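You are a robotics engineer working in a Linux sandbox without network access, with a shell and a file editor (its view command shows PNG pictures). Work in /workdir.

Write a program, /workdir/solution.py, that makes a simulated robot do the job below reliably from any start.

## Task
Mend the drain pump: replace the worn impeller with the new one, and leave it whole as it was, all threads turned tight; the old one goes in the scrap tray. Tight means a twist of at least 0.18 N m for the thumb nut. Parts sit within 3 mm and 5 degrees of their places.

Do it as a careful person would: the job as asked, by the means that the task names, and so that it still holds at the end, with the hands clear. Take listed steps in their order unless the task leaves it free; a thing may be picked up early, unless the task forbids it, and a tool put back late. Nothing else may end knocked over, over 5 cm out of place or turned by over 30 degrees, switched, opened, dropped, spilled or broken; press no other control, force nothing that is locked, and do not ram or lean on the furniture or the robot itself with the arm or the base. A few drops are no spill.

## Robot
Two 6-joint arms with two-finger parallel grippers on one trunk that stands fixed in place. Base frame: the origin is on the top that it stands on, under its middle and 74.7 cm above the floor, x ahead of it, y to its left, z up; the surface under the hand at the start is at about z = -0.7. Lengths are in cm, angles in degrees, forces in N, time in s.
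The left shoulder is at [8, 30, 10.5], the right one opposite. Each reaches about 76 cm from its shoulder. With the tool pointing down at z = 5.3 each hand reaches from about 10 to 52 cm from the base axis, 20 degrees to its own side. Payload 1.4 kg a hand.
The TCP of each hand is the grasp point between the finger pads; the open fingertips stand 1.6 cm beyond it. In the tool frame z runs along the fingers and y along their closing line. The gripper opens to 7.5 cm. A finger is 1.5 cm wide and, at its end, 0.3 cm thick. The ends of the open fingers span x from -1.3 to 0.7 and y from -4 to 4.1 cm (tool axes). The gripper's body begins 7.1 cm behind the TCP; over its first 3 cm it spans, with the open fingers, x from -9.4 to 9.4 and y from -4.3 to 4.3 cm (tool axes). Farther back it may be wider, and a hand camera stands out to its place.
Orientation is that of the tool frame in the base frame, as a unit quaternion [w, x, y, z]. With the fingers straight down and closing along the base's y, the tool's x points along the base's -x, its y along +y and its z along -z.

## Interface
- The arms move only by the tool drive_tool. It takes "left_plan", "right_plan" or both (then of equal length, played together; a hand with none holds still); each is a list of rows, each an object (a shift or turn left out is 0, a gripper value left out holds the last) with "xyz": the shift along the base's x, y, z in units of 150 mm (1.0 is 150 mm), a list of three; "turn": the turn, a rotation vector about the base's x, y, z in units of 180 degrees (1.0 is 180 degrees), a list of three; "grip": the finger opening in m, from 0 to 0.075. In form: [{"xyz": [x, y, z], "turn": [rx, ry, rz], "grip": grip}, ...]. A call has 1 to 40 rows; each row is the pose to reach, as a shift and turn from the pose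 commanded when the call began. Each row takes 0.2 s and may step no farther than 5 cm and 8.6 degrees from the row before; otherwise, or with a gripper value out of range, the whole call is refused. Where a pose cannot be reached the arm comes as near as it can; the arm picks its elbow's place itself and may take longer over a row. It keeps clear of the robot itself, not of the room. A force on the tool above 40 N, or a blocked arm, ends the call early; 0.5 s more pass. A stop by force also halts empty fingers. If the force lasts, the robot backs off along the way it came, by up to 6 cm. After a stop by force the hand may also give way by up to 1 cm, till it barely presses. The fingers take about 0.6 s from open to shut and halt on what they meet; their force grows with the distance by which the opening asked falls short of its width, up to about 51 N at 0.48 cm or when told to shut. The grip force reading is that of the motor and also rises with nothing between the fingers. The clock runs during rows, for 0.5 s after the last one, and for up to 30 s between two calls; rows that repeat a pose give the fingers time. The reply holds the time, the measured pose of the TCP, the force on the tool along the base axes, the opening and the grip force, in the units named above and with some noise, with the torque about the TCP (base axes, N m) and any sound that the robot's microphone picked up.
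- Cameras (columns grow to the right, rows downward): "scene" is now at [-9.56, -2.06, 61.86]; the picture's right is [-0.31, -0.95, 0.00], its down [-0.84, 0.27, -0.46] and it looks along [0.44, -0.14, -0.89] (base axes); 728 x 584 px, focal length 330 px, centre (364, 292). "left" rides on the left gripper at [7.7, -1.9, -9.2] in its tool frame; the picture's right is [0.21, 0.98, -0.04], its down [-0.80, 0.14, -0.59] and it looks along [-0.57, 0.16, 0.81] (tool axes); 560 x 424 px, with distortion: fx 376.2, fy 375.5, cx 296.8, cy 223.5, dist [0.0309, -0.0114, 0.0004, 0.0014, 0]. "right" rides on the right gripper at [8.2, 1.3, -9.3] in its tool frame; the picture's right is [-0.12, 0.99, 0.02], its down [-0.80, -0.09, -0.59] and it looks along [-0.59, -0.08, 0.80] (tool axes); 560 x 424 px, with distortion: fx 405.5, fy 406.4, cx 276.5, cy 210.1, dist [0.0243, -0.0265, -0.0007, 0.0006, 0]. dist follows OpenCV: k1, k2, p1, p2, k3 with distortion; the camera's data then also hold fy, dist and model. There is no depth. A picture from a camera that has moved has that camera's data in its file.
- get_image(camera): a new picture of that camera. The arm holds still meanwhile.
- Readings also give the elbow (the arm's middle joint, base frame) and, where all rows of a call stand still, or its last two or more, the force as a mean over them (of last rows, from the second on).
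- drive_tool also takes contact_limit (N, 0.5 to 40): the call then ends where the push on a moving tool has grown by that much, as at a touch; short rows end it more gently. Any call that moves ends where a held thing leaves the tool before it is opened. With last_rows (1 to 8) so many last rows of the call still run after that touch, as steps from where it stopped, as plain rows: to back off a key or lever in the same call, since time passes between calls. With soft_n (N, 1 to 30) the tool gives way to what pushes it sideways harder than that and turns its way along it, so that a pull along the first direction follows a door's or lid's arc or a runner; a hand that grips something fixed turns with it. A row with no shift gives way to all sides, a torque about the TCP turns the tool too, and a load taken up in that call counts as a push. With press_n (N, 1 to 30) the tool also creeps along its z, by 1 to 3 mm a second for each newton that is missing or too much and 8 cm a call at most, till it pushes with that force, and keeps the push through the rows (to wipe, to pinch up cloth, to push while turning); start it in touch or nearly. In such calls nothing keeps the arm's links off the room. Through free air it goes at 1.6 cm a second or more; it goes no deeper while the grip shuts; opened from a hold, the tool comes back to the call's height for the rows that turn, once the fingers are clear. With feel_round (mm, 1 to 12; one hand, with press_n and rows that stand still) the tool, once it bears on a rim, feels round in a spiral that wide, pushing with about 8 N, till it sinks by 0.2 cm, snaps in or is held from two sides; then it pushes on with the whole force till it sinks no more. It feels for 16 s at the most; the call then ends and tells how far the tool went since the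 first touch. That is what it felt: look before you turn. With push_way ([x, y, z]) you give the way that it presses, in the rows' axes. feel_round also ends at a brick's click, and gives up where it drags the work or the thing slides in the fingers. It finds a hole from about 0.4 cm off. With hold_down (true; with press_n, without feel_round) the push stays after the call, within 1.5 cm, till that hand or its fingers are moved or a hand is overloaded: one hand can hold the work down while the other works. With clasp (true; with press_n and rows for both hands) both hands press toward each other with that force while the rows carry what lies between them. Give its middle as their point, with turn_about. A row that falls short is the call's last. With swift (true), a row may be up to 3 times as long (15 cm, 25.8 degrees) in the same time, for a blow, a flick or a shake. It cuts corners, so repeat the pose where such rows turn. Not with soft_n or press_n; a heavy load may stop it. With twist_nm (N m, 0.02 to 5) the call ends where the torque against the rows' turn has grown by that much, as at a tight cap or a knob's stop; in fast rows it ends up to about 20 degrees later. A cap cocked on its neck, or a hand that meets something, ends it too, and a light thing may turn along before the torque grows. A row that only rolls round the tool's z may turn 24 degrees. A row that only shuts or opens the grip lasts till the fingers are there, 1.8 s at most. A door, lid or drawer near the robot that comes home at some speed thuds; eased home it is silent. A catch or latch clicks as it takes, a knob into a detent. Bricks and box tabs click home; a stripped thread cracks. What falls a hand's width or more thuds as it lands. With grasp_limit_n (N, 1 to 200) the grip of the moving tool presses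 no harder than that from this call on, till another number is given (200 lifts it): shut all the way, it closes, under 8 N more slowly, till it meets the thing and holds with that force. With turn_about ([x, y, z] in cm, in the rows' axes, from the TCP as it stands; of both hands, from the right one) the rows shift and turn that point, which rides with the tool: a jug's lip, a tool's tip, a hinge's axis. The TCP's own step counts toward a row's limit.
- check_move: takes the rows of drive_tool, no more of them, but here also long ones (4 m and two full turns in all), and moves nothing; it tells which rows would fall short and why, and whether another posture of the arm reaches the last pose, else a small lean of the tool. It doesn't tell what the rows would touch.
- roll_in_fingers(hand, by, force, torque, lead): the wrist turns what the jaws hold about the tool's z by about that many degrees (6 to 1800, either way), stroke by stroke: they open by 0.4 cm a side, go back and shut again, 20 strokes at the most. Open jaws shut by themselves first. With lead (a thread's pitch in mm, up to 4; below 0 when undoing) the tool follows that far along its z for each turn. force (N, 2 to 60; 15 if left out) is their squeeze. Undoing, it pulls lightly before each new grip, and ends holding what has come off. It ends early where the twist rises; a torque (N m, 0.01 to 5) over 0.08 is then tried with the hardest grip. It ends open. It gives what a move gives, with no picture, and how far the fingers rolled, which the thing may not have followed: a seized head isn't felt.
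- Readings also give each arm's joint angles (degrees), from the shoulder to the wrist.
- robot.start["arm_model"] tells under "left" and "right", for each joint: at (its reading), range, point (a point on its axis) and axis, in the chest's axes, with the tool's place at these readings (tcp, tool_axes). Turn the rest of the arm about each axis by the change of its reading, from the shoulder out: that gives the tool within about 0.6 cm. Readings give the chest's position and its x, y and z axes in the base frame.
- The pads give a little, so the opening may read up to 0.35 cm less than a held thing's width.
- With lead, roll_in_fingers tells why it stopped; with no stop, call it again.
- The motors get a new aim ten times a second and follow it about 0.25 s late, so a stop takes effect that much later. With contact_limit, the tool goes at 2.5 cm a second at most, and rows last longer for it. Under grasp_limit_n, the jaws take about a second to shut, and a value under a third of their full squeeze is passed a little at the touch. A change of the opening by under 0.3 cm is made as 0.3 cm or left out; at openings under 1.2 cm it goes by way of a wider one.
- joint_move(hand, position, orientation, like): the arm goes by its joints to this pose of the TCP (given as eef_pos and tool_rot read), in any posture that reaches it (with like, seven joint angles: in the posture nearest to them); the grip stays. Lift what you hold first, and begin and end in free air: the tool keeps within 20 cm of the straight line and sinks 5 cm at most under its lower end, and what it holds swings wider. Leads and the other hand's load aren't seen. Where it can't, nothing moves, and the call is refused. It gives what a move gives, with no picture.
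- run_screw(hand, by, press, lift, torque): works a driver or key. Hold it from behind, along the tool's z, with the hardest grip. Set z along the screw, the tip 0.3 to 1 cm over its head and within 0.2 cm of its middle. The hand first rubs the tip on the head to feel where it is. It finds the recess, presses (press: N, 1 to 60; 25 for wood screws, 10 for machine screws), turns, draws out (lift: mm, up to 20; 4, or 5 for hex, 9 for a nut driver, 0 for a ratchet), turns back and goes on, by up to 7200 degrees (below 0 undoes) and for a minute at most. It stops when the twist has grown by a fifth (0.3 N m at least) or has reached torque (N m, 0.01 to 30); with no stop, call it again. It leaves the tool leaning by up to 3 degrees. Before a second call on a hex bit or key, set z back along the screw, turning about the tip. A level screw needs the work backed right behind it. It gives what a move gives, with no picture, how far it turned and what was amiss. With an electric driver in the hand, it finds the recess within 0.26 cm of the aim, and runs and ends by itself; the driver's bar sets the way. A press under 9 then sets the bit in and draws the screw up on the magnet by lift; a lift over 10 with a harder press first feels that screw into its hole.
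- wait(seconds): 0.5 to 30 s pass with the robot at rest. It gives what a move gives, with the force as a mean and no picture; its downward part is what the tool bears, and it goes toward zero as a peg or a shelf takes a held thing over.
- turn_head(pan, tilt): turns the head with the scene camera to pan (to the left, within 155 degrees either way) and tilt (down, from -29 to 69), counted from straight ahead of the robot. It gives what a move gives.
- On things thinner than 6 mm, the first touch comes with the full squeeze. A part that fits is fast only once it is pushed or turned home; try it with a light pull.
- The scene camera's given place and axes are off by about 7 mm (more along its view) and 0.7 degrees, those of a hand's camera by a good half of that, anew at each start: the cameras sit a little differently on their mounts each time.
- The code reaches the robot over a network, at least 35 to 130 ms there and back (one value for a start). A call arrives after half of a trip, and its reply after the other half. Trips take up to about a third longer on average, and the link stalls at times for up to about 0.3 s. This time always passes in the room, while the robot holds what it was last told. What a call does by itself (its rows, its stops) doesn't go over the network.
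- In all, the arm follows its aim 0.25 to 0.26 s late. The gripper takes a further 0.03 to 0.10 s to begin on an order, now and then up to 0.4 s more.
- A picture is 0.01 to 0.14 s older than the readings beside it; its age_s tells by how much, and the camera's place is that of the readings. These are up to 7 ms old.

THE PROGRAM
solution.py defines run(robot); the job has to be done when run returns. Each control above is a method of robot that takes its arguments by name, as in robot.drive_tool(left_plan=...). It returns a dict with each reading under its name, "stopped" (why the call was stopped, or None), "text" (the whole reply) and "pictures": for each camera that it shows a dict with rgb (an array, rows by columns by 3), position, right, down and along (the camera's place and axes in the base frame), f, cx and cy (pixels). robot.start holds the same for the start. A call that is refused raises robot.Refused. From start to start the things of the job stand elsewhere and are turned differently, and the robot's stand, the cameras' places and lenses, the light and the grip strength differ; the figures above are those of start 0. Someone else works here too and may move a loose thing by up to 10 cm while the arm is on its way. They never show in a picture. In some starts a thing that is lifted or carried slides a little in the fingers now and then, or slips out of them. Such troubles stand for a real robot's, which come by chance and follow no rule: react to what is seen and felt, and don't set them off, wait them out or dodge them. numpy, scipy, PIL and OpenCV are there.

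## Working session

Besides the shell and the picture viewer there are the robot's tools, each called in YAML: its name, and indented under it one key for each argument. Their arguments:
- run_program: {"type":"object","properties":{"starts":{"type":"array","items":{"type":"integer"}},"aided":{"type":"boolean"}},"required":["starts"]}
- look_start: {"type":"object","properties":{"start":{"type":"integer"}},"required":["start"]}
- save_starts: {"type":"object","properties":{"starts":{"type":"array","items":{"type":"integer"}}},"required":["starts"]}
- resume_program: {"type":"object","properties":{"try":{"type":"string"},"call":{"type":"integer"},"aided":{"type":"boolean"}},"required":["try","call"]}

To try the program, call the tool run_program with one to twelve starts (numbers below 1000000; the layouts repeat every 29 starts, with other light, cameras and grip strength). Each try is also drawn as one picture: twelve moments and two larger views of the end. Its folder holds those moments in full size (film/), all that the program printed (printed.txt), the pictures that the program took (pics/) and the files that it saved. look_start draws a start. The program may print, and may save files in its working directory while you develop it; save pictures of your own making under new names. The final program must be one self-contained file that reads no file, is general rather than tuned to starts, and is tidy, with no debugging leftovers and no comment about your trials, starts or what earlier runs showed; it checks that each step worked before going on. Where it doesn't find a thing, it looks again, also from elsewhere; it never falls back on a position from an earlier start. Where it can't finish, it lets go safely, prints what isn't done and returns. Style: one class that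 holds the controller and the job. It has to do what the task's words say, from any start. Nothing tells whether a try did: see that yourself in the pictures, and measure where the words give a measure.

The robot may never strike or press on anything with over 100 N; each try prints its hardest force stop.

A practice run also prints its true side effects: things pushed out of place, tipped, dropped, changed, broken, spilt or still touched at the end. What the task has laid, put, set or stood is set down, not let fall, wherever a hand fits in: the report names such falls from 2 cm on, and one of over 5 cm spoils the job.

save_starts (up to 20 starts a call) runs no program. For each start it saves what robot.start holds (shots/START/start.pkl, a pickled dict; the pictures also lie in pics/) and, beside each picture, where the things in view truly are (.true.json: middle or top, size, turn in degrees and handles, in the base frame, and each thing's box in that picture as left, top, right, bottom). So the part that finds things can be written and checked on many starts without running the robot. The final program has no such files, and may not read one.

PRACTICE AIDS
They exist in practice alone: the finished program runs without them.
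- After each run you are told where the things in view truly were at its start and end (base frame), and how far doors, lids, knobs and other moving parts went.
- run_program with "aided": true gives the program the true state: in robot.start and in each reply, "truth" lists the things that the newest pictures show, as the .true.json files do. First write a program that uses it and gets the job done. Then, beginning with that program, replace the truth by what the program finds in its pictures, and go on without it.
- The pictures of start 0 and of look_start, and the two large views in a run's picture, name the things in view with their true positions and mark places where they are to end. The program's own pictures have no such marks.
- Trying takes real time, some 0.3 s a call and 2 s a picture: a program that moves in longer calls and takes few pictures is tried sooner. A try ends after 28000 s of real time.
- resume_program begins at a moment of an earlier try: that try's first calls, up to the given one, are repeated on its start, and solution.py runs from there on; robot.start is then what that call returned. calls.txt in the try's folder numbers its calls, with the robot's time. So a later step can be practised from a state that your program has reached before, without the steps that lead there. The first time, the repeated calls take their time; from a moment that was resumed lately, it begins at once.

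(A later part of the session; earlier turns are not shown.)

```bash
cd /workdir && cat build.sh && wc -l src/*.py && ls
```

```text
#!/bin/bash
cd /workdir
if [ "$1" = final ]; then cat src/*.py | grep -v '#D$' > solution.py; else cat src/*.py dev/hooks.py $1 > solution.py; fi
python -m py_compile solution.py && wc -l solution.py
  362 src/a_geo.py
  217 src/b_vis.py
 1130 src/c_job.py
 1709 total
__pycache__
build.sh
dev
pics
runs
shots
solution.py
src
src_022
src_025
start0
tmp
```

```bash
cd /workdir && sed -n 1,420p src/c_job.py
```

```text
# ---------------------------------------------------------------- the job

# For each kind of part: its colour; its width between the fingers and the height of the
# fingertips over its foot; in how many steps of a full turn it fits; and the heights over its
# seat at which it first meets the pump and from which it is free of it.
KINDS = {
    "thumb nut": dict(colour="blue", width=2.45, tips=0.6, fold=24, entry=1.57, free=2.6),
    "clamp bar": dict(colour="grey", width=4.14, tips=0.4, fold=1, entry=2.92, free=3.8),
    "housing": dict(colour="grey", width=2.9, tips=4, fold=1, entry=1.2, free=4.5),
    "shaft clip": dict(colour="red", width=1.48, tips=0.3, fold=24, entry=0.73, free=3.5),
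    "worn impeller": dict(colour="brown", width=1.52, tips=1.75, fold=4, entry=3.11, free=4),
    "new impeller": dict(colour="white", width=1.52, tips=1.75, fold=4, entry=3.11, free=4),
}
VIVID = ("red", "blue")
PITCH = 0.1
THREAD = 0.65
TIGHT = 0.18
GOOD_MATCH = 0.5


class PumpRepair:
    """The controller and the job. A step that fails raises RuntimeError."""

    def __init__(self, robot):
        self.robot, self.reading = robot, robot.start
        self.random = np.random.default_rng(0)
        self.arms = [Record(side=side, errors=ARM_ERRORS[0], anchor=base_error(ARM_ERRORS[0]), match=0)
                     for side in BASES]
        for self.arm in self.arms:
            self.arm.command = self.read_pose(self.arm)
            picture = robot.start["pictures"][self.arm.side]
            self.arm.mount = self.arm.stated_mount = inv(self.arm.command) @ camera_pose(picture)
            self.fit_fingers(make_view(picture, camera_pose(picture)))
        self.table = Record(name="table", solids=[TABLE], pose=up(-0.5), margin=0)
        self.trunk = Record(name="trunk", solids=sized("trunk"), pose=SAME, margin=0.2)
        self.mast = Record(name="mast", solids=sized("trunk")[2:3], pose=SAME, margin=2.5)
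        self.feet = Record(name="foot plates", solids=sized("foot plates"), pose=SAME, margin=0.2)
        self.leaflet = Record(name="leaflet", pose=None, margin=0.6)
        self.tray = Record(name="scrap tray", solids=sized("scrap tray"), pose=None, margin=0.5,
                           colour="yellow", width=10, fold=2, where="table")
        self.pump = Record(name="pump", pose=None, margin=0)
        self.plate = Record(name="base plate", solids=sized("base plate"), pose=None, margin=0)
        seats = [("thumb nut", (STUD, 0, 7.6)), ("thumb nut", (-STUD, 0, 7.6)),
                 ("clamp bar", (0, 0, 7.09)), ("housing", (0, 0, 3.93)), ("shaft clip", (0, 0, 6.59)),
                 ("worn impeller", (0, 0, 4.12)), ("new impeller", (0, 0, 4.12))]
        self.parts = [Record(name=name, seat=np.array(seat), pose=None, where="pump", margin=0,
                             **KINDS[name]) for name, seat in seats]
        *self.nuts, self.bar, self.housing, self.clip, self.worn, self.new = self.parts
        self.new.where = "table"
        self.walls = Record(name="walls", solids=[], pose=SAME, margin=0)
        self.part, self.held, self.strangers, self.wood = None, None, [], {}
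        self.cells = np.stack(np.meshgrid(np.arange(-12, 56, 0.5), np.arange(-70, 70, 0.5),
                                          indexing="ij"), -1)
        self.bare = np.zeros(self.cells.shape[:2], bool)
        self.set_scale(1.0)

    # ------------------------------------------------------------ what is where

    def set_scale(self, scale):
        self.scale = scale
        for thing in (self.pump, *self.parts):
            thing.solids = sized(thing.name, scale)
        if self.pump.pose is not None:
            self.set_pump(self.pump.pose)

    def set_pump(self, pose):
        self.pump.pose = self.plate.pose = pose
        for part in self.assembly()[2:]:
            part.pose = self.seat(part)

    def seat(self, part):
        return self.pump.pose @ shift(part.seat * self.scale)

    def assembly(self):
        return [self.pump, self.plate] + [part for part in self.parts if part.where == "pump"]

    def miss(self, part):
        """Forget the pose of a part that has fallen, but for the search."""
        part.pose, part.last_seen, part.where = None, part.pose, "fallen"

    def things(self, *but):
        """The things of the job that stand at a known place."""
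        return [thing for thing in (self.leaflet, self.tray, self.pump, self.plate, *self.parts)
                if thing.pose is not None and all(thing is not other for other in (self.held, *but))]

    def obstacles(self, *but):
        """All that the working arm has to keep clear of, apart from the table."""
        idle = self.body(self.arms[self.arm is self.arms[0]])
        strangers = [stranger for stranger in self.strangers
                     if clearance(np.r_[place(stranger.pose), 1][None], self.things()) > 0]
        return [*self.things(*but), self.trunk, self.mast, self.feet, self.walls, *strangers,
                lumps(idle[idle[:, 3] > 0.7])]

    def body(self, arm):
        """Balls that fill an arm and its hand as they stand."""
        joints = joint_angles(arm.side, self.read_pose(arm)) + arm.errors[:6]
        links = arm.anchor @ link_poses(arm.side, joints)
        hand = carry_balls(links[-1], hand_balls(self.reading[arm.side + "_finger_gap"]))
        return np.vstack([arm_balls(links), hand])

    def on_table(self, spots):
        return np.concatenate([spots, 0 * spots[..., :1] + self.table.pose[2, 3]], -1)

    # ------------------------------------------------------------ moving an arm

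    def call(self, control, **arguments):
        try:
            reply = getattr(self.robot, control)(**arguments)
        except self.robot.Refused as refusal:
            raise RuntimeError(f"{control} was refused: {refusal}") from refusal
        if "left_eef_pos" in reply:
            self.reading = reply
        return reply

    def read(self, name):
        return self.reading[f"{self.arm.side}_{name}"]

    def read_pose(self, arm):
        pose = shift(self.reading[arm.side + "_eef_pos"])
        pose[:3, :3] = Rotation.from_quat(np.roll(self.reading[arm.side + "_tool_rot"], -1)).as_matrix()
        return pose

    def true(self, pose):
        """Where the tool truly is when it reads this pose."""
        arm = self.arm
        return arm.anchor @ tool_pose(arm.side, joint_angles(arm.side, pose) + arm.errors[:6])

    def tool(self):
        return self.true(self.read_pose(self.arm))

    def aim(self):
        return self.true(self.arm.command)

    def joints(self, poses):
        """The joint readings at which the tool truly has these poses."""
        return joint_angles(self.arm.side, inv(self.arm.anchor) @ poses) - self.arm.errors[:6]

    def in_reach(self, poses, spare=3 * DEG):
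        joints = self.joints(poses)
        return ((joints > JOINT_RANGES[0] + spare) & (joints < JOINT_RANGES[1] - spare)).all(-1)

    def leaned(self, poses):
        """The poses, with the fingers swung outward just as far as it takes to reach them."""
        poses = np.array(poses)
        outward = (place(poses) - BASES[self.arm.side]) * (1, 1, 0)
        axis = np.cross(outward / norm(outward, axis=-1, keepdims=True), Z)
        for _ in range(12):
            swing = turn(axis * 3 * DEG * ~self.in_reach(poses)[..., None])
            poses = shift(place(poses)) @ swing @ shift(-place(poses)) @ poses
        return poses

    def room(self, poses, gap, things, load=None):
        """How clear arm, hand and load stay of the things at each pose; -inf out of reach."""
        room = np.full(poses.shape[:-2], -np.inf)
        fine = self.in_reach(poses, 2 * DEG)
        if fine.any():
            balls = hand_balls(gap)
            if load:
                balls = np.vstack([balls, carry_balls(load.hold, part_balls(load))])
            hand = carry_balls(poses[fine], balls)
            limbs = arm_balls(link_poses(self.arm.side, self.joints(poses[fine])))
            wrist, upper = hand[:, :11, None], limbs[:, None, :6]
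            apart = norm((wrist - upper)[..., :3], axis=-1) - wrist[..., 3] - upper[..., 3]
            room[fine] = np.minimum(clearance(np.concatenate([hand, limbs[:, 6:]], 1), things),
                                    3 * apart.min((1, 2)) + 0.5)
        return room

    def drive(self, poses, gap=None, **options):
        """Take the tool through the poses, a row for each; tells why it stopped early, if so."""
        arm, poses = self.arm, np.array(poses)
        if not self.in_reach(poses, -8 * DEG).all():
            raise RuntimeError("a pose is out of the arm's reach")
        targets = tool_pose(arm.side, self.joints(poses))
        for first in range(0, len(targets), 40):
            rows, last = [], np.zeros(3)
            for target in targets[first:first + 40]:
                twist = rotation(target @ inv(arm.command))
                if norm(twist - last) > np.pi:
                    twist *= 1 - 2 * np.pi / norm(twist)
                last = twist
                rows.append({"xyz": ((place(target) - place(arm.command)) / 15).round(7).tolist(),
                             "turn": (twist / np.pi).round(7).tolist()})
            if gap is not None:
                rows[0]["grip"] = min(gap, 7.5) / 100
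            stopped = self.call("drive_tool", **{arm.side + "_plan": rows}, **options)["stopped"]
            arm.command = self.read_pose(arm) if stopped or "short by" in self.reading["text"] else target
            if stopped:
                break
        if self.held and self.read("finger_force") < 15:
            self.call("wait", seconds=1.5)
        if self.held and self.read("finger_gap") < 0.35 * self.held.span:
            part, self.held = self.held, None
            part.pose = self.tool() @ part.hold
            self.miss(part)
            raise RuntimeError(f"the {part.name} slipped out of the fingers")
        if stopped and "twist_nm" not in options:
            raise RuntimeError(stopped)
        return stopped

    def glide(self, goal, step=1.0):
        self.drive(line(self.aim(), goal, step))

    def grip(self, gap):
        self.drive([self.aim()], gap)

    def rise(self, height, step=0.7):
        self.drive(self.leaned(line(self.aim(), up(height) @ self.aim(), step)))

    def settle(self, goal, within=0.12, point=(0, 0, 0)):
        """Correct for the joints' friction till this point of the tool is at its goal."""
        for _ in range(4):
            tool = self.tool()
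            here, there = carry(tool, [point])[0], carry(goal, [point])[0]
            twist = rotation(goal @ inv(tool))
            twist *= abs(twist) > np.array([0.7, 0.7, 8 * within]) * DEG
            if norm((there - here) * (1, 1, 0.4)) < within and not twist.any():
                return
            aim = shift(there - here) @ turn(twist, here) @ self.aim()
            if norm(place(aim) - place(goal)) > 0.9:
                return
            self.glide(aim, 0.7)

    def find_way(self, goal, gap, margin):
        """Rows of a low way to a pose that keeps clear of everything known, or None."""
        side, start = self.arm.side, self.aim()
        things, ends = [self.table, *self.obstacles()], np.array([start, goal])
        inward = (BASES[side] - place(ends)) * (1, 1, 0)
        inward -= 22 * inward / norm(inward, axis=1, keepdims=True)
        best = Record(spare=[])
        ways = [(0, 0), *product((0, 0.5, 1), (7, 11, 14, 17, 19, 21))]
        for attempt in range(200):
            if attempt < len(ways):
                pull, height = ways[attempt]
                lifted = self.leaned(shift(pull * inward) @ up(np.maximum(height - ends[:, 2, 3], 0)) @ ends)
                stops = self.joints(np.array([start, *lifted, goal]))
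            else:
                stops = best.stops.copy()
                stops[1:3] += (self.random.normal(size=(2, 6)) * self.random.random((2, 1))
                               * (12, 12, 10, 12, 8, 50) * DEG)
            stops[1:3] = np.clip(stops[1:3], JOINT_RANGES[0] + 3 * DEG, JOINT_RANGES[1] - 3 * DEG)
            path = self.true(tool_pose(side, joint_path(side, stops)))
            room = self.room(path, gap, things, self.held)
            gone = np.r_[0, np.cumsum(norm(np.diff(place(path), axis=0), axis=1))]
            wanted = np.minimum(room[0] + 0.2 * gone, room[-1] + 0.2 * (gone[-1] - gone))
            wanted = np.clip(wanted - 0.3, -3, margin)
            spare = [(room - least)[2:].min(initial=0) for least in (wanted - 0.6 * abs(wanted), wanted)]
            if spare > best.spare:
                best = Record(spare=spare, stops=stops, path=path)
            if not any(spare):
                break
        self.note("travel", attempt, best.spare[-1])  #D
        return best.path[::-2][::-1] if best.spare[0] > -0.15 else None

    def travel(self, goal, gap=None, margin=1.5):
        """Go to a pose round all that is in the way."""
        self.arm.anchor = base_error(self.arm.errors)
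        way = self.find_way(goal, max(gap or 0, self.read("finger_gap")), margin)
        if way is None:
            raise RuntimeError("there is no clear way for the arm")
        self.drive(way, gap)
        command, reading = self.arm.command, self.read_pose(self.arm)
        self.arm.command = (shift(0.3 * (place(reading) - place(command)))
                            @ turn(0.3 * rotation(reading @ inv(command)), place(command)) @ command)

    def stand_clear(self):
        """Shift the hand sideways if it stands close to the leaflet."""
        if self.room(self.aim()[None], 7.5, [self.leaflet])[0] < 3:
            ways = carry(spin(Z, np.arange(0, 360, 15) * DEG), np.outer(range(1, 7), X))
            poses = self.leaned(shift(ways) @ self.aim())
            self.drive(poses[self.room(poses, 7.5, self.obstacles()).sum(1).argmax()])

    def park(self, inward=0):
        """Draw the hand up and back, swung by this angle toward the other arm."""
        base = BASES[self.arm.side]
        self.travel(self.leaned(shift(base) @ spin(Z, -inward * np.sign(base[1]))
                                @ shift((19, 0, 19)) @ DOWN))

    def touch_down(self, limit):
        """Lower the hand in small steps till something bears it."""
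        for _ in range(int(limit / 0.35) + 1):
            before = self.tool()[2, 3]
            self.rise(-0.35)
            if before - self.tool()[2, 3] < 0.12:
                return
        raise RuntimeError("nothing bears the part where it should rest")

    # ------------------------------------------------------------ seeing

    def finger_mask(self, view, tool, gap):
        layer = np.zeros_like(view.mask)
        for sign, (low, high) in product(SIGNS, ((-1.3, 2), (-5, -0.4))):
            outer = FINGER[(FINGER[:, 2] > low) & (FINGER[:, 2] < high)]
            if high < 0:
                outer = np.vstack([outer, (0.6, 2.6, -7), (-9, 2.6, -6)])
            points = (np.vstack([outer, outer * (1, 0, 1)]) + gap / 2 * Y) * (1, sign, 1)
            fill_hull(layer, project(view, carry(tool, points)))
        return grown(layer, 3)

    def look(self):
        """A picture from the working hand."""
        picture = self.call("get_image", camera=self.arm.side)["pictures"][self.arm.side]
        view = make_view(picture, self.tool() @ self.arm.mount)
        view.camera, view.mask = self.arm.side, self.finger_mask(view, self.tool(), self.read("finger_gap"))
        if self.held:
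            self.held.pose = self.tool() @ self.held.hold
        return view

    def overview(self):
        """A picture from the head."""
        picture = self.call("get_image", camera="scene")["pictures"]["scene"]
        view = make_view(picture, camera_pose(picture))
        view.camera, view.mask = "scene", silhouette(view, [self.trunk])
        for *centre, radius in np.vstack([self.body(arm) for arm in self.arms]):
            cv2.circle(view.mask, project(view, [centre])[0].astype(int).tolist(),
                       int((radius + 1) * pixels_per_cm(view, centre)), 1, -1)
        edges = carry_edges(inv(view.pose), visible_edges(view, [self.feet]))
        motion, match = align([(view, edges)], view.pose, [0.5, 0.5, 1] + [0.5 * DEG] * 3, 10,
                              dark_inside=True)
        if match > GOOD_MATCH:
            view.pose = inv(motion) @ view.pose
        self.note("overview", match, len(edges))  #D
        return view

    def fit_fingers(self, view):
        """Correct the camera's place on the hand by the outline of the fingers."""
        arm, edges = self.arm, finger_edges(self.read("finger_gap"))
        arm.view = Record(**{**vars(view), "pose": SAME})
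        edges = carry_edges(inv(arm.stated_mount), edges)
        for reach in (25, 12):
            motion, match = align([(arm.view, edges)], SAME, leeway(0.35, 0.3), reach, dark_inside=True)
            if match > arm.match:
                arm.match, arm.mount = match, arm.stated_mount @ inv(motion)
            self.note("fingers", arm.side, match, place(arm.stated_mount @ inv(motion)), rotation(motion) / DEG)  #D

    def fit(self, views, things, frame, spread, tries=1):
        """The motion that takes the things to where the views show them, and its match."""
        others = [thing for thing in (*self.things(self.leaflet), self.held)
                  if thing and all(thing is not own for own in things)]

        def sights(motion):
            moved = [Record(solids=thing.solids, pose=motion @ thing.pose) for thing in things]
            return [(view, carry_edges(inv(motion @ frame), visible_edges(view, moved, others)))
                    for view in views]

        reach = np.clip(max(spread[:3]) * pixels_per_cm(views[0], place(frame)), 2, 10)
        first, best = sights(SAME), (SAME, -1)
        for attempt in range(tries):
            guess = self.random.normal(size=6) * spread * (attempt > 1)
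            found = align(first, frame, spread, min(reach, 3) if attempt == 1 else reach, guess)
            best = max(best, found, key=lambda fit: fit[1])
            if best[1] > 0.66 and attempt:
                break
        motion, match = align(sights(best[0]), best[0] @ frame, spread, 2)
        self.trace(views[0], things, motion @ best[0], others, match, len(first[0][1]))  #D
        return motion @ best[0], match

    def fit_pump(self, view, spread, tries):
        frame = self.pump.pose @ up(6)
        return self.fit([view], self.assembly(), frame, leeway(spread, 2.5 * spread), tries)

    def take_bearings(self, view):
        """Tie the arm's place to the pump as the view shows it."""
        motion, match = self.fit_pump(view, 0.15, 4)
        if match > GOOD_MATCH:
            self.arm.anchor = inv(motion) @ self.arm.anchor
            view.pose = inv(motion) @ view.pose
        return match > GOOD_MATCH

    def check_hold(self, view):
        """Measure how the held part sits in the fingers; it may have slid in them."""
        part, tool = self.held, self.tool()
        part.pose = tool @ part.hold
        sight_line = tool @ spin(Y, -35 * DEG)
        twist = (0.5 if part is self.bar else 3) * DEG
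        firm = self.fit([view], [part], sight_line, np.array([0.2, 0.03, 0.02, 0.01, 0.02, twist]), 2)
        slid = self.fit([view], [part], sight_line, np.array([0.4, 0.03, 0.4, 0.02, 0.1, twist]), 15)
        motion, match = slid if slid[1] > firm[1] + 0.08 else firm
        if match > GOOD_MATCH:
            part.pose = motion @ part.pose
            part.hold = inv(tool) @ part.pose
        self.note("hold", part.name, firm[1], slid[1], place(part.hold), part.hold[:2, 2] / DEG, _cmp(part.name, part.pose, part.solids))  #D
        return match > GOOD_MATCH

    def colours(self, view):
        """The view's colour layers, by the colour that the top has in it."""
        spots = self.cells[self.bare] if self.bare.any() else self.cells[44:84, 60:220]
        pixels = project(view, self.on_table(spots)).reshape(-1, 2)
        pixels = pixels[lookup(view.mask | silhouette(view, self.things()), pixels, 1) == 0]
        if len(pixels) > 150 or view.camera not in self.wood:
            tones = view.image[pixels[:, 1].astype(int), pixels[:, 0].astype(int)]
            self.wood[view.camera] = np.log(np.median(tones if len(tones) else view.image[0], 0) + 8)
        return colours(view, self.wood[view.camera])

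    def shows(self, view, thing, match):
        """Whether a fit is to be believed; one of a small part also has to have its colour."""
        inside = silhouette(view, [thing]) > view.mask
        tint = self.colours(view)[thing.colour][inside].sum() / (inside.sum() + 1)
        return match > GOOD_MATCH and (tint > 0.4 or thing.colour not in VIVID)

    def find_pump(self, view):
        """Find the pump in a head picture by its two blue nuts."""
        layer = self.colours(view)["blue"] & (silhouette(view, [self.leaflet]) == 0)
        spots = [(area, unproject(view, centre, self.table.pose[2, 3] + PLATE + 9))
                 for area, centre, _ in patches(layer)]
        spots = [spot for area, spot in spots if 1.5 < area / pixels_per_cm(view, spot) ** 2 < 10]
        best = (0.4, None, 1.0)
        for pair in combinations(sorted(spots, key=lambda spot: spot[1]), 2):
            way = pair[0] - pair[1]
            if 0.85 < norm(way) / (2 * STUD) < 1.15:
                self.set_scale(norm(way) / (2 * STUD))
                self.set_pump(shift(np.mean(pair, 0) - 9 * Z) @ spin(Z, np.arctan2(way[1], way[0])))
                motion, match = self.fit_pump(view, 0.5, 5)
                if match > best[0]:
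                    best = (match, self.pump.pose, self.scale)
        if best[1] is None:
            for thing in self.assembly():
                thing.pose = None
            return False
        self.set_scale(best[2])
        self.set_pump(best[1])
```

```bash
cd /workdir && sed -n 420,780p src/c_job.py
```

```text
        self.set_pump(best[1])
        return True

    def map_bench(self, view):
        """Find the rim of the bench; there may be a wall wherever it isn't the robot's side."""
        self.walls.pose = shift(self.on_table(self.pump.pose[:2, 3])) @ spin(Z, heading(self.pump.pose))
        mask = view.mask | grown(silhouette(view, [self.leaflet, self.feet]), 3)
        self.rim = xs, ys = find_rim(Record(**{**vars(view), "mask": mask}), self.walls.pose)
        self.walls.solids = [box(*span, (-50, 99)) for span in (
            (xs, (ys[1], 200)), ((-200, xs[0]), (-99, 99)), ((xs[1], 200), (-99, 99)))]

    def inside_rim(self, points):
        """How far inside the bench's rim the points are."""
        local, (low, high) = carry(inv(self.walls.pose), points)[..., :2], np.transpose(self.rim)
        return np.minimum(local - low, high - local).min(-1)

    def map_table(self, view):
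        """Note where a head picture shows the bare top, and where things that aren't the job's."""
        wood = cv2.medianBlur(self.colours(view)["wood"].astype(np.uint8), 5)
        known = silhouette(view, [*self.things(), self.feet] + [self.held] * bool(self.held))
        covered = grown(view.mask | known, 2)
        pixels = project(view, self.on_table(self.cells))
        self.bare = np.where(lookup(covered, pixels, 1), self.bare, lookup(wood, pixels) > 0)
        self.strangers = [stranger for stranger in self.strangers
                          if not lookup(wood > covered, project(view, [place(stranger.pose)]))]
        for area, centre, patch in patches(grown(grown(wood | covered, 6) == 0, 6)):
            spot = unproject(view, centre, self.table.pose[2, 3] + 2)
            radius = np.sqrt(area / np.pi) / pixels_per_cm(view, spot)
            if 2 < radius < 6 and wood[grown(patch, 6) > patch].mean() > 0.4:
                self.strangers = [other for other in self.strangers if norm(place(other.pose) - spot) > 2]
                self.strangers.append(Record(solids=[drum(radius, (-2, 4))], pose=shift(spot), margin=0))

    def taken(self, view, *but):
        """The pixels that show the robot or a known thing."""
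        robot = [self.trunk, self.feet, *(lumps(self.body(arm)[:11]) for arm in self.arms)]
        return silhouette(view, robot + self.things(self.tray, *but) + [self.held] * bool(self.held))

    def tint(self, view, thing):
        """The pixels that have a thing's colour and don't belong to a look-alike."""
        alike = [other for other in self.things(thing) if other.name == thing.name]
        alike += self.strangers * (thing.colour in VIVID)
        return self.colours(view)[thing.colour] > silhouette(view, alike)

    def seek(self, view, thing):
        """Search a whole picture for a thing that lies flat; sets its pose if it is there."""
        open_view = (view.mask | self.taken(view, thing)) == 0
        guesses = []
        for area, centre, patch in patches(self.tint(view, thing) & open_view):
            spot = unproject(view, centre, self.table.pose[2, 3] + 0.6)
            pose = shift(self.on_table(spot[:2]))
            whole = silhouette(view, [Record(solids=thing.solids, pose=pose)]).sum()
            if not 0.3 * whole < area < 2.5 * whole or self.inside_rim([spot]) < 1:
                continue
            for yaw in np.arange(0, 360 / thing.fold, 15) * DEG:
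                guess = Record(solids=thing.solids, pose=pose @ spin(Z, yaw))
                for _ in range(3):
                    shape = silhouette(view, [guess])
                    moments = cv2.moments(shape & open_view)
                    if moments["m00"]:
                        middle = np.array([moments["m10"], moments["m01"]]) / moments["m00"]
                        guess.pose = shift(spot - unproject(view, middle, spot[2])) @ guess.pose
                guesses.append(((shape & patch).sum() / (shape | patch).sum(), guess.pose))
        best = (1.1, None)
        for overlap, thing.pose in sorted(guesses, key=lambda entry: -entry[0])[:8]:
            pose, match = self.fit_lying(view, thing)
            self.note("  seek", thing.name, view.camera, overlap, match, place(pose))  #D
            if overlap + match > best[0] and min(overlap, match) > 0.45:
                best = (overlap + match, pose)
        thing.pose = best[1]
        return thing.pose is not None

    def clues(self, view, thing):
        """A layer that tells how much each pixel speaks for a lost thing, from -1 to 1."""
        wood, taken = self.colours(view)["wood"], self.taken(view, thing, self.plate)
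        doubtful = silhouette(view, [self.leaflet]) if thing.colour in VIVID else taken
        clues = np.where(self.tint(view, thing), 1 - 0.7 * doubtful, -0.3 - 0.7 * (wood > taken))
        return cv2.GaussianBlur(clues * (view.mask == 0), (0, 0), 1.5)

    def seek_fallen(self, views, thing, spot):
        """Search several pictures for a thing that lies anyhow near a spot; sets its pose if so."""
        points = np.vstack([inner_points(thing, self.random) for _ in range(2)])
        middle, balls = shift(points.mean(0)), self.random.permutation(part_balls(thing))[:60]
        others = [self.table, self.trunk, self.feet, *self.things(self.leaflet)]

        def merit(poses):
            afloat = abs(clearance(carry_balls(poses, balls), others))
            return support(views, carry(poses, points)).mean((0, -1)) - 0.3 * np.maximum(afloat - 0.2, 0)

        def shaken(poses, size, count):
            steps = self.random.normal(size=(len(poses), count, 6)) * np.linspace(0, size, count)[:, None]
            return poses[:, None] @ middle @ shift(steps[..., :3]) @ turn(0.4 * steps[..., 3:]) @ inv(middle)

        def fitted(pose):
            thing.pose = pose
            thing.pose = pose = self.fit(views, [thing], pose @ middle, leeway(0.7, 10))[0] @ pose
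            counts = np.array([len(visible_edges(view, [thing], others[3:])) + 1 for view in views])
            matches = [self.fit([view], [thing], pose @ middle, leeway(0.15, 0.3))[1] for view in views]
            match = np.average(matches, weights=counts)
            return (match + 0.3 * merit(pose) - 0.5) * counts.sum(), match, pose

        steps = self.random.normal(size=(2, 5000, 3))
        poses = shift(spot + 2.5 * steps[0]) @ turn(1.6 * steps[1]) @ inv(middle)
        poses = poses[np.argsort(-merit(poses))[:60]]
        for size in np.geomspace(1.5, 0.2, 20):
            poses = shaken(poses, size, 25)
            poses = poses[range(60), merit(poses).argmax(1)]
        poses, fits = poses[np.argsort(-merit(poses))[:24]], []
        ways_up = (SAME, turn(np.pi * Y, place(thing.solids[0].pose)))
        for _ in range(3):
            fits = sorted([*fits, *map(fitted, poses.reshape(-1, 4, 4))], key=lambda fit: -fit[0])
            poses = shaken(np.array([fit[2] @ way for fit in fits[:3] for way in ways_up]), 0.5, 3)
        evidence, match, pose = fits[0]
        self.note("fallen", thing.name, len(views), evidence, match, merit(pose), _cmp(thing.name, pose, thing.solids))  #D
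        thing.pose = pose if evidence > 20 and match > GOOD_MATCH and merit(pose) > 0.1 else None
        return thing.pose is not None

    def fit_lying(self, view, thing):
        """The pose in which the view shows a thing that lies flat near its known place."""
        foot = shift(self.on_table(thing.pose[:2, 3])) @ up(TRAY_FLOOR * (thing.where == "tray"))
        thing.pose = foot @ spin(Z, heading(thing.pose))
        spread = np.array([0.5, 0.5, 0.1, 0.3 * DEG, 0.3 * DEG, 6 * DEG])
        motion, match = self.fit([view], [thing], foot, spread, 6)
        return motion @ thing.pose, match

    def inspect(self, spot, views):
        """Bring the hand camera to a clear view of a spot, from another side than in the views."""
        gap = self.read("finger_gap") if self.held else 7.5
        points = spot + 4 * np.array([0 * X, X, -X, Y, -Y])
        ways = spin(Z, self.random.uniform(0, 2 * np.pi, 600)) @ spin(Y, self.random.uniform(-0.5, 0.3, 600))
        poses = shift(spot) @ ways @ shift(self.random.uniform((-22, 0, 7), (0, 0, 20), (600, 3))) @ DOWN
        poses = poses[self.room(poses, gap, [self.table, *self.obstacles()], self.held) > 3.5]
        eyes = place(poses @ self.arm.mount)
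        clear = [1 - hidden(points, eye, self.obstacles()).mean() for eye in eyes]
        fresh = np.min([norm(eyes - place(view.pose), axis=1) for view in views], axis=0)
        worth = (self.sight(poses, points, gap) * clear + 0.03 * np.minimum(fresh, 15)
                 - 0.025 * norm(eyes - spot, axis=1))
        for pose in poses[np.argsort(-worth)[:3]]:
            if self.find_way(pose, gap, 4) is not None:
                return self.travel(pose, None if self.held else gap, 4)

    def search(self, thing):
        """Look for a lost thing wherever it can still be, first where its colour shows."""
        air = carry(self.pump.pose, np.mgrid[-8:9:1.5, -8:9:1.5, 1:13:1.5].reshape(3, -1).T)
        spots = np.vstack([self.on_table(self.cells.reshape(-1, 2)) + 0.8 * Z, air])
        inside = clearance(np.c_[spots, 0 * spots[:, 0]][:, None], [self.leaflet, self.plate]) < 0
        spots = spots[(self.inside_rim(spots) > 1) & ~inside]
        around = spots[:, None] + corners(drum(0.5 * thing.solids[0].half[1], (0, 0)))[::2]
        hope = -0.015 * norm((spots - place(thing.last_seen))[:, :2], axis=1)
        views, votes = [], 0
        for _ in range(20):
            head = self.overview()
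            views.append(self.look())
            if thing.where != "fallen" and (self.seek(views[-1], thing) or self.seek(head, thing)):
                return head
            head.clues, views[-1].clues = self.clues(head, thing), self.clues(views[-1], thing)
            clues = support([head, views[-1]], around)
            votes += (np.maximum(clues.mean(-1) - 0.3, 0) + 2 * np.minimum(clues.max(-1) + 0.3, 0)).sum(0)
            spot = spots[(hope + np.tanh(votes)).argmax()]
            showing = [view for view in views if not lookup(view.mask, project(view, [spot]), 1)]
            self.note("inspect", thing.name, spot, votes[(hope + np.tanh(votes)).argmax()], len(showing))  #D
            if len(showing) > 3 and self.seek_fallen(showing[-5:], thing, spot):
                return head
            hope -= 0.15 * (norm(spots - spot, axis=1) < 6)
            self.inspect(spot, views)
        raise RuntimeError(f"the {thing.name} is not to be seen")

    def find(self, thing):
        """Find a lost thing and note how it lies."""
        self.map_table(self.search(thing))
        flat = tilt(thing.pose) < 4 * DEG and thing.pose[2, 3] < self.table.pose[2, 3] + 0.35
        thing.where = "table" if flat else "fallen"
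        if thing is self.worn and self.tray.pose is not None:
            if (abs(carry(inv(self.tray.pose) @ thing.pose, part_balls(thing)[:, :3])) < (6.5, 5, 5)).all():
                thing.where = "tray"
        if thing is self.bar and thing.pose[:3, 0] @ thing.last_seen[:3, 0] < 0:
            thing.pose = thing.pose @ HALF_TURN
        self.note("found", thing.name, thing.where, _cmp(thing.name, thing.pose, thing.solids))  #D

    # ------------------------------------------------------------ getting ready

    def survey(self):
        """Find the things of the job and calibrate the nearer arm on the pump."""
        views = [self.overview()]
        self.leaflet.pose, size = find_leaflet(views[0], self.table.pose[2, 3])
        self.leaflet.solids = sized("leaflet", size)
        self.arm = self.arms[int(self.reading["head pan, tilt"][0] < 0)]
        swings = [45, 85, 0]
        while not self.find_pump(views[-1]):
            if not swings:
                raise RuntimeError("the pump is not to be seen")
            self.stand_clear()
            self.rise(19 - self.tool()[2, 3])
            self.park(swings.pop(0) * DEG)
            views.append(self.overview())
        self.map_bench(views[-1])
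        self.arm = min(self.arms, key=lambda arm: norm(place(self.pump.pose) - BASES[arm.side]))
        self.stand_clear()
        self.calibrate()
        views.append(self.overview())
        missing = [thing for thing in (self.tray, self.new)
                   if not any(self.seek(view, thing) for view in views[::-1])]
        for view in views:
            self.map_table(view)
        for thing in missing:
            thing.last_seen = self.pump.pose
            self.find(thing)

    def sight(self, poses, points, gap):
        """The share of the points that the hand camera would see from each pose."""
        view = Record(**{**vars(self.arm.view), "pose": self.arm.mount})
        pixels = project(view, carry(inv(poses), points))
        return (lookup(self.finger_mask(view, SAME, gap), pixels, 1) == 0).mean(-1)

    def landmarks(self):
        return np.vstack([carry(thing.pose, part_balls(thing)[:, :3]) for thing in self.assembly()])

    def calibrate(self):
        """Look at the pump from several sides; solve for the arm's errors and the pump's place."""
        arm, rough, visited, sightings = self.arm, self.pump.pose, [], []
        while len(sightings) < 7:
            margin = 2.5 if len(sightings) < 3 else 2
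            poses = self.leaned([shift(place(self.pump.pose)) @ spin(Z, yaw * DEG)
                                 @ shift((-back, 0, height)) @ spin(Y, -lean * DEG) @ DOWN
                                 for yaw in range(0, 360, 15) for back, height, lean in
                                 ((0, 15.5, 0), (4, 15.5, 0), (8, 15, 10), (12, 13, 20), (12, 7, 10))])
            seen = self.sight(poses, self.landmarks(), 7.5)
            seen *= self.room(poses, 7.5, self.obstacles()) > margin
            if len(visited) > 20 or not seen.any():
                raise RuntimeError("the hand camera can't make out the pump")
            poses, seen = poses[seen > 0.7 * seen.max()], seen[seen > 0.7 * seen.max()]
            joints = self.joints(poses) * (1, 1, 1, 1, 1, 0.4)
            if visited:
                worth = seen * norm(joints[:, None] - visited, axis=2).min(1)
            else:
                worth = seen - 0.3 * abs(joints[:, 5]) - tilt(poses @ DOWN)
            visited.append(joints[worth.argmax()])
            if self.find_way(poses[worth.argmax()], 7.5, margin) is None:
                continue
            self.travel(poses[worth.argmax()], 7.5, margin)
            view = self.look()
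            self.fit_fingers(view)
            view.pose = self.tool() @ arm.mount
            motion, match = self.fit_pump(view, 1.2 / (1 + 0.6 * len(sightings)), 50)
            if match > GOOD_MATCH:
                view.pose, view.joints = inv(motion) @ view.pose, joint_angles(arm.side, self.read_pose(arm))
                view.scale, view.pump = self.measure_scale(view), inv(view.pose) @ self.pump.pose
                sightings.append(view)
                self.set_scale(np.median([view.scale for view in sightings]))
                rough = rough @ self.face_pump(sightings)
                self.solve_arm(sightings, rough)

    def measure_scale(self, view):
        """The size of the pump at which it seems just as far off as its plate, which is of one size."""
        for _ in range(3):
            spread, frame = leeway(0.4, 0.1), self.pump.pose
            plate, pump = (norm(place(inv(view.pose) @ self.fit([view], things, frame, spread, 4)[0] @ frame))
                           for things in ([self.plate], [self.pump, *self.assembly()[2:]]))
            self.set_scale(self.scale * plate / pump)
            view.pose = inv(self.fit_pump(view, 0.4, 5)[0]) @ view.pose
        return self.scale

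    def face_pump(self, views):
        """Fit the pump to each view both ways round; keeps the better and tells its turn."""
        def fits(way):
            for view in views:
                view.pose = self.pump.pose @ inv(view.pump @ way)
                motion, match = self.fit_pump(view, 0.3, 2)
                yield match, inv(view.pose) @ motion @ self.pump.pose

        tried = [(*zip(*fits(way)), way) for way in (SAME, HALF_TURN)]
        _, poses, way = max(tried, key=lambda entry: sum(entry[0]))
        self.note("face", [np.mean(entry[0]) for entry in tried])  #D
        for view, view.pump in zip(views, poses):
            view.pose = self.pump.pose @ inv(view.pump)
        return way

    def solve_arm(self, views, rough):
        """Fit the arm's errors and the pump's pose to the views and to the head's rough pose."""
        arm = self.arm
        joints, seen = np.array([view.joints for view in views]), np.array([view.pump for view in views])
        usual = np.r_[ARM_ERRORS[0], place(rough), heading(rough)]
        spread = np.r_[ARM_ERRORS[1], 0.25, 0.25, 0.3, 0.7 * DEG]

        def pump(state):
            return shift(state[11:14]) @ spin(Z, state[14])

        def misfit(state):
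            cameras = base_error(state) @ tool_pose(arm.side, joints + state[:6]) @ arm.mount
            error = inv(pump(state) @ up(6)) @ cameras @ seen @ up(6)
            return np.r_[place(error).ravel() / 0.08, rotation(error).ravel() / (0.25 * DEG),
                         (state - usual) / spread]

        state = least_squares(misfit, usual, loss="soft_l1", f_scale=2, x_scale=spread).x
        self.note("solve", state[:6] / DEG, state[6:9], state[9:11] / DEG, round(self.scale, 4), "rms", misfit(state)[:-15].reshape(2, -1).std(1))  #D
        arm.errors, arm.anchor = state[:11], base_error(state)
        self.set_pump(pump(state))
        self.table.pose = up(state[13] - PLATE)

    # ------------------------------------------------------------ taking a part

    def rate(self, poses, part):
        """How good the hand's poses at a part are: clear of all else, and easy on the wrist."""
        gap, near = self.opening(part), [thing for thing in self.assembly() if thing is not part]
        close = self.room(poses, gap, near)
        far = np.minimum(self.room(poses, gap, self.obstacles(part, *near)),
                         self.room(self.leaned(up(part.free) @ poses), gap, self.obstacles(part, *near)))
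        worth = 3 * np.minimum(close, 0.5) + np.minimum(far, 2.5) - 0.4 * abs(self.joints(poses)[:, 5])
        return np.where(np.minimum(close, far) > -0.3, worth, -np.inf)

    def rate_at_pump(self, poses, part):
        """Like rate, but the camera should also see the pump, and a nut needs room to turn."""
        worth = self.rate(poses, part) + 3 * self.sight(up(2) @ poses, self.landmarks(), part.width)
        if part.name == "thumb nut":
            worth -= 20 * norm(poses[:, None, :3, 0] - self.stroke(part)[:, :3, 0], axis=2).min(1)
        return worth

    def choose(self, options, worth, part):
        if np.isinf(worth.max()):
            raise RuntimeError(f"there is no room for the hand at the {part.name}")
        return options[worth.argmax()]

    def opening(self, part):
        return part.span + OPENING

    def grasps(self, part):
        """The tool's poses in the frame of a part at which the fingers can take it."""
        angles = np.arange(0, 360, 180 if part is self.bar else 15) * DEG
        return spin(Z, angles) @ shift((-0.15, 0, part.tips * self.scale + FINGERTIP)) @ DOWN

    def odd_grasp(self, part):
        """A grasp from any side, by which the part can be set down as upright as may be."""
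        options, worth = [(None, 0)], [-np.inf]
        for span, grasps, bites in random_grasps(part, self.random):
            tools, others = part.pose @ grasps, self.obstacles(part)
            fine = self.room(tools, span + 0.3, [part, self.table]) > 0.1
            way = [tools, tools @ up(-2), tools @ up(-4), up(part.free) @ tools]
            rooms = np.min([self.room(poses[fine], span + OPENING, others) for poses in way], axis=0)
            for grasp, bite, room in zip(grasps[fine], bites[fine], rooms):
                if room > -0.2:
                    options.append((grasp, span))
                    worth.append(2 * min(room, 0.5) + min(bite, 0.6) - 0.1 * norm(place(grasp)) - 0.1 * span
                                 - 0.3 * tilt(grasp @ DOWN) - 2 * tilt(resting(part, grasp, span)))
        grasp, part.span = self.choose(options, np.array(worth), part)
        self.note("odd", part.name, part.span, place(grasp), tilt(grasp @ DOWN) / DEG, tilt(part.pose @ grasp @ DOWN) / DEG, np.isfinite(worth).sum())  #D
        return grasp

    def reach_into_pump(self, part):
        """Bring the open fingers round a part that sits on the pump."""
        grasps = self.grasps(part)
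        grasp = self.choose(grasps, self.rate_at_pump(part.pose @ grasps, part), part)
        self.travel(self.leaned(up(part.free) @ part.pose @ grasp), self.opening(part))
        if not self.take_bearings(self.look()):
            raise RuntimeError(f"the pump doesn't look as it should at the {part.name}")
        self.glide(part.pose @ grasp)
        self.settle(part.pose @ grasp)
        self.take_bearings(self.look())

    def reach_for(self, part):
        """Bring the open fingers round a loose part, following it if it is moved.

        Tells whether the grasp is a square one, by which the part can be fitted.
```

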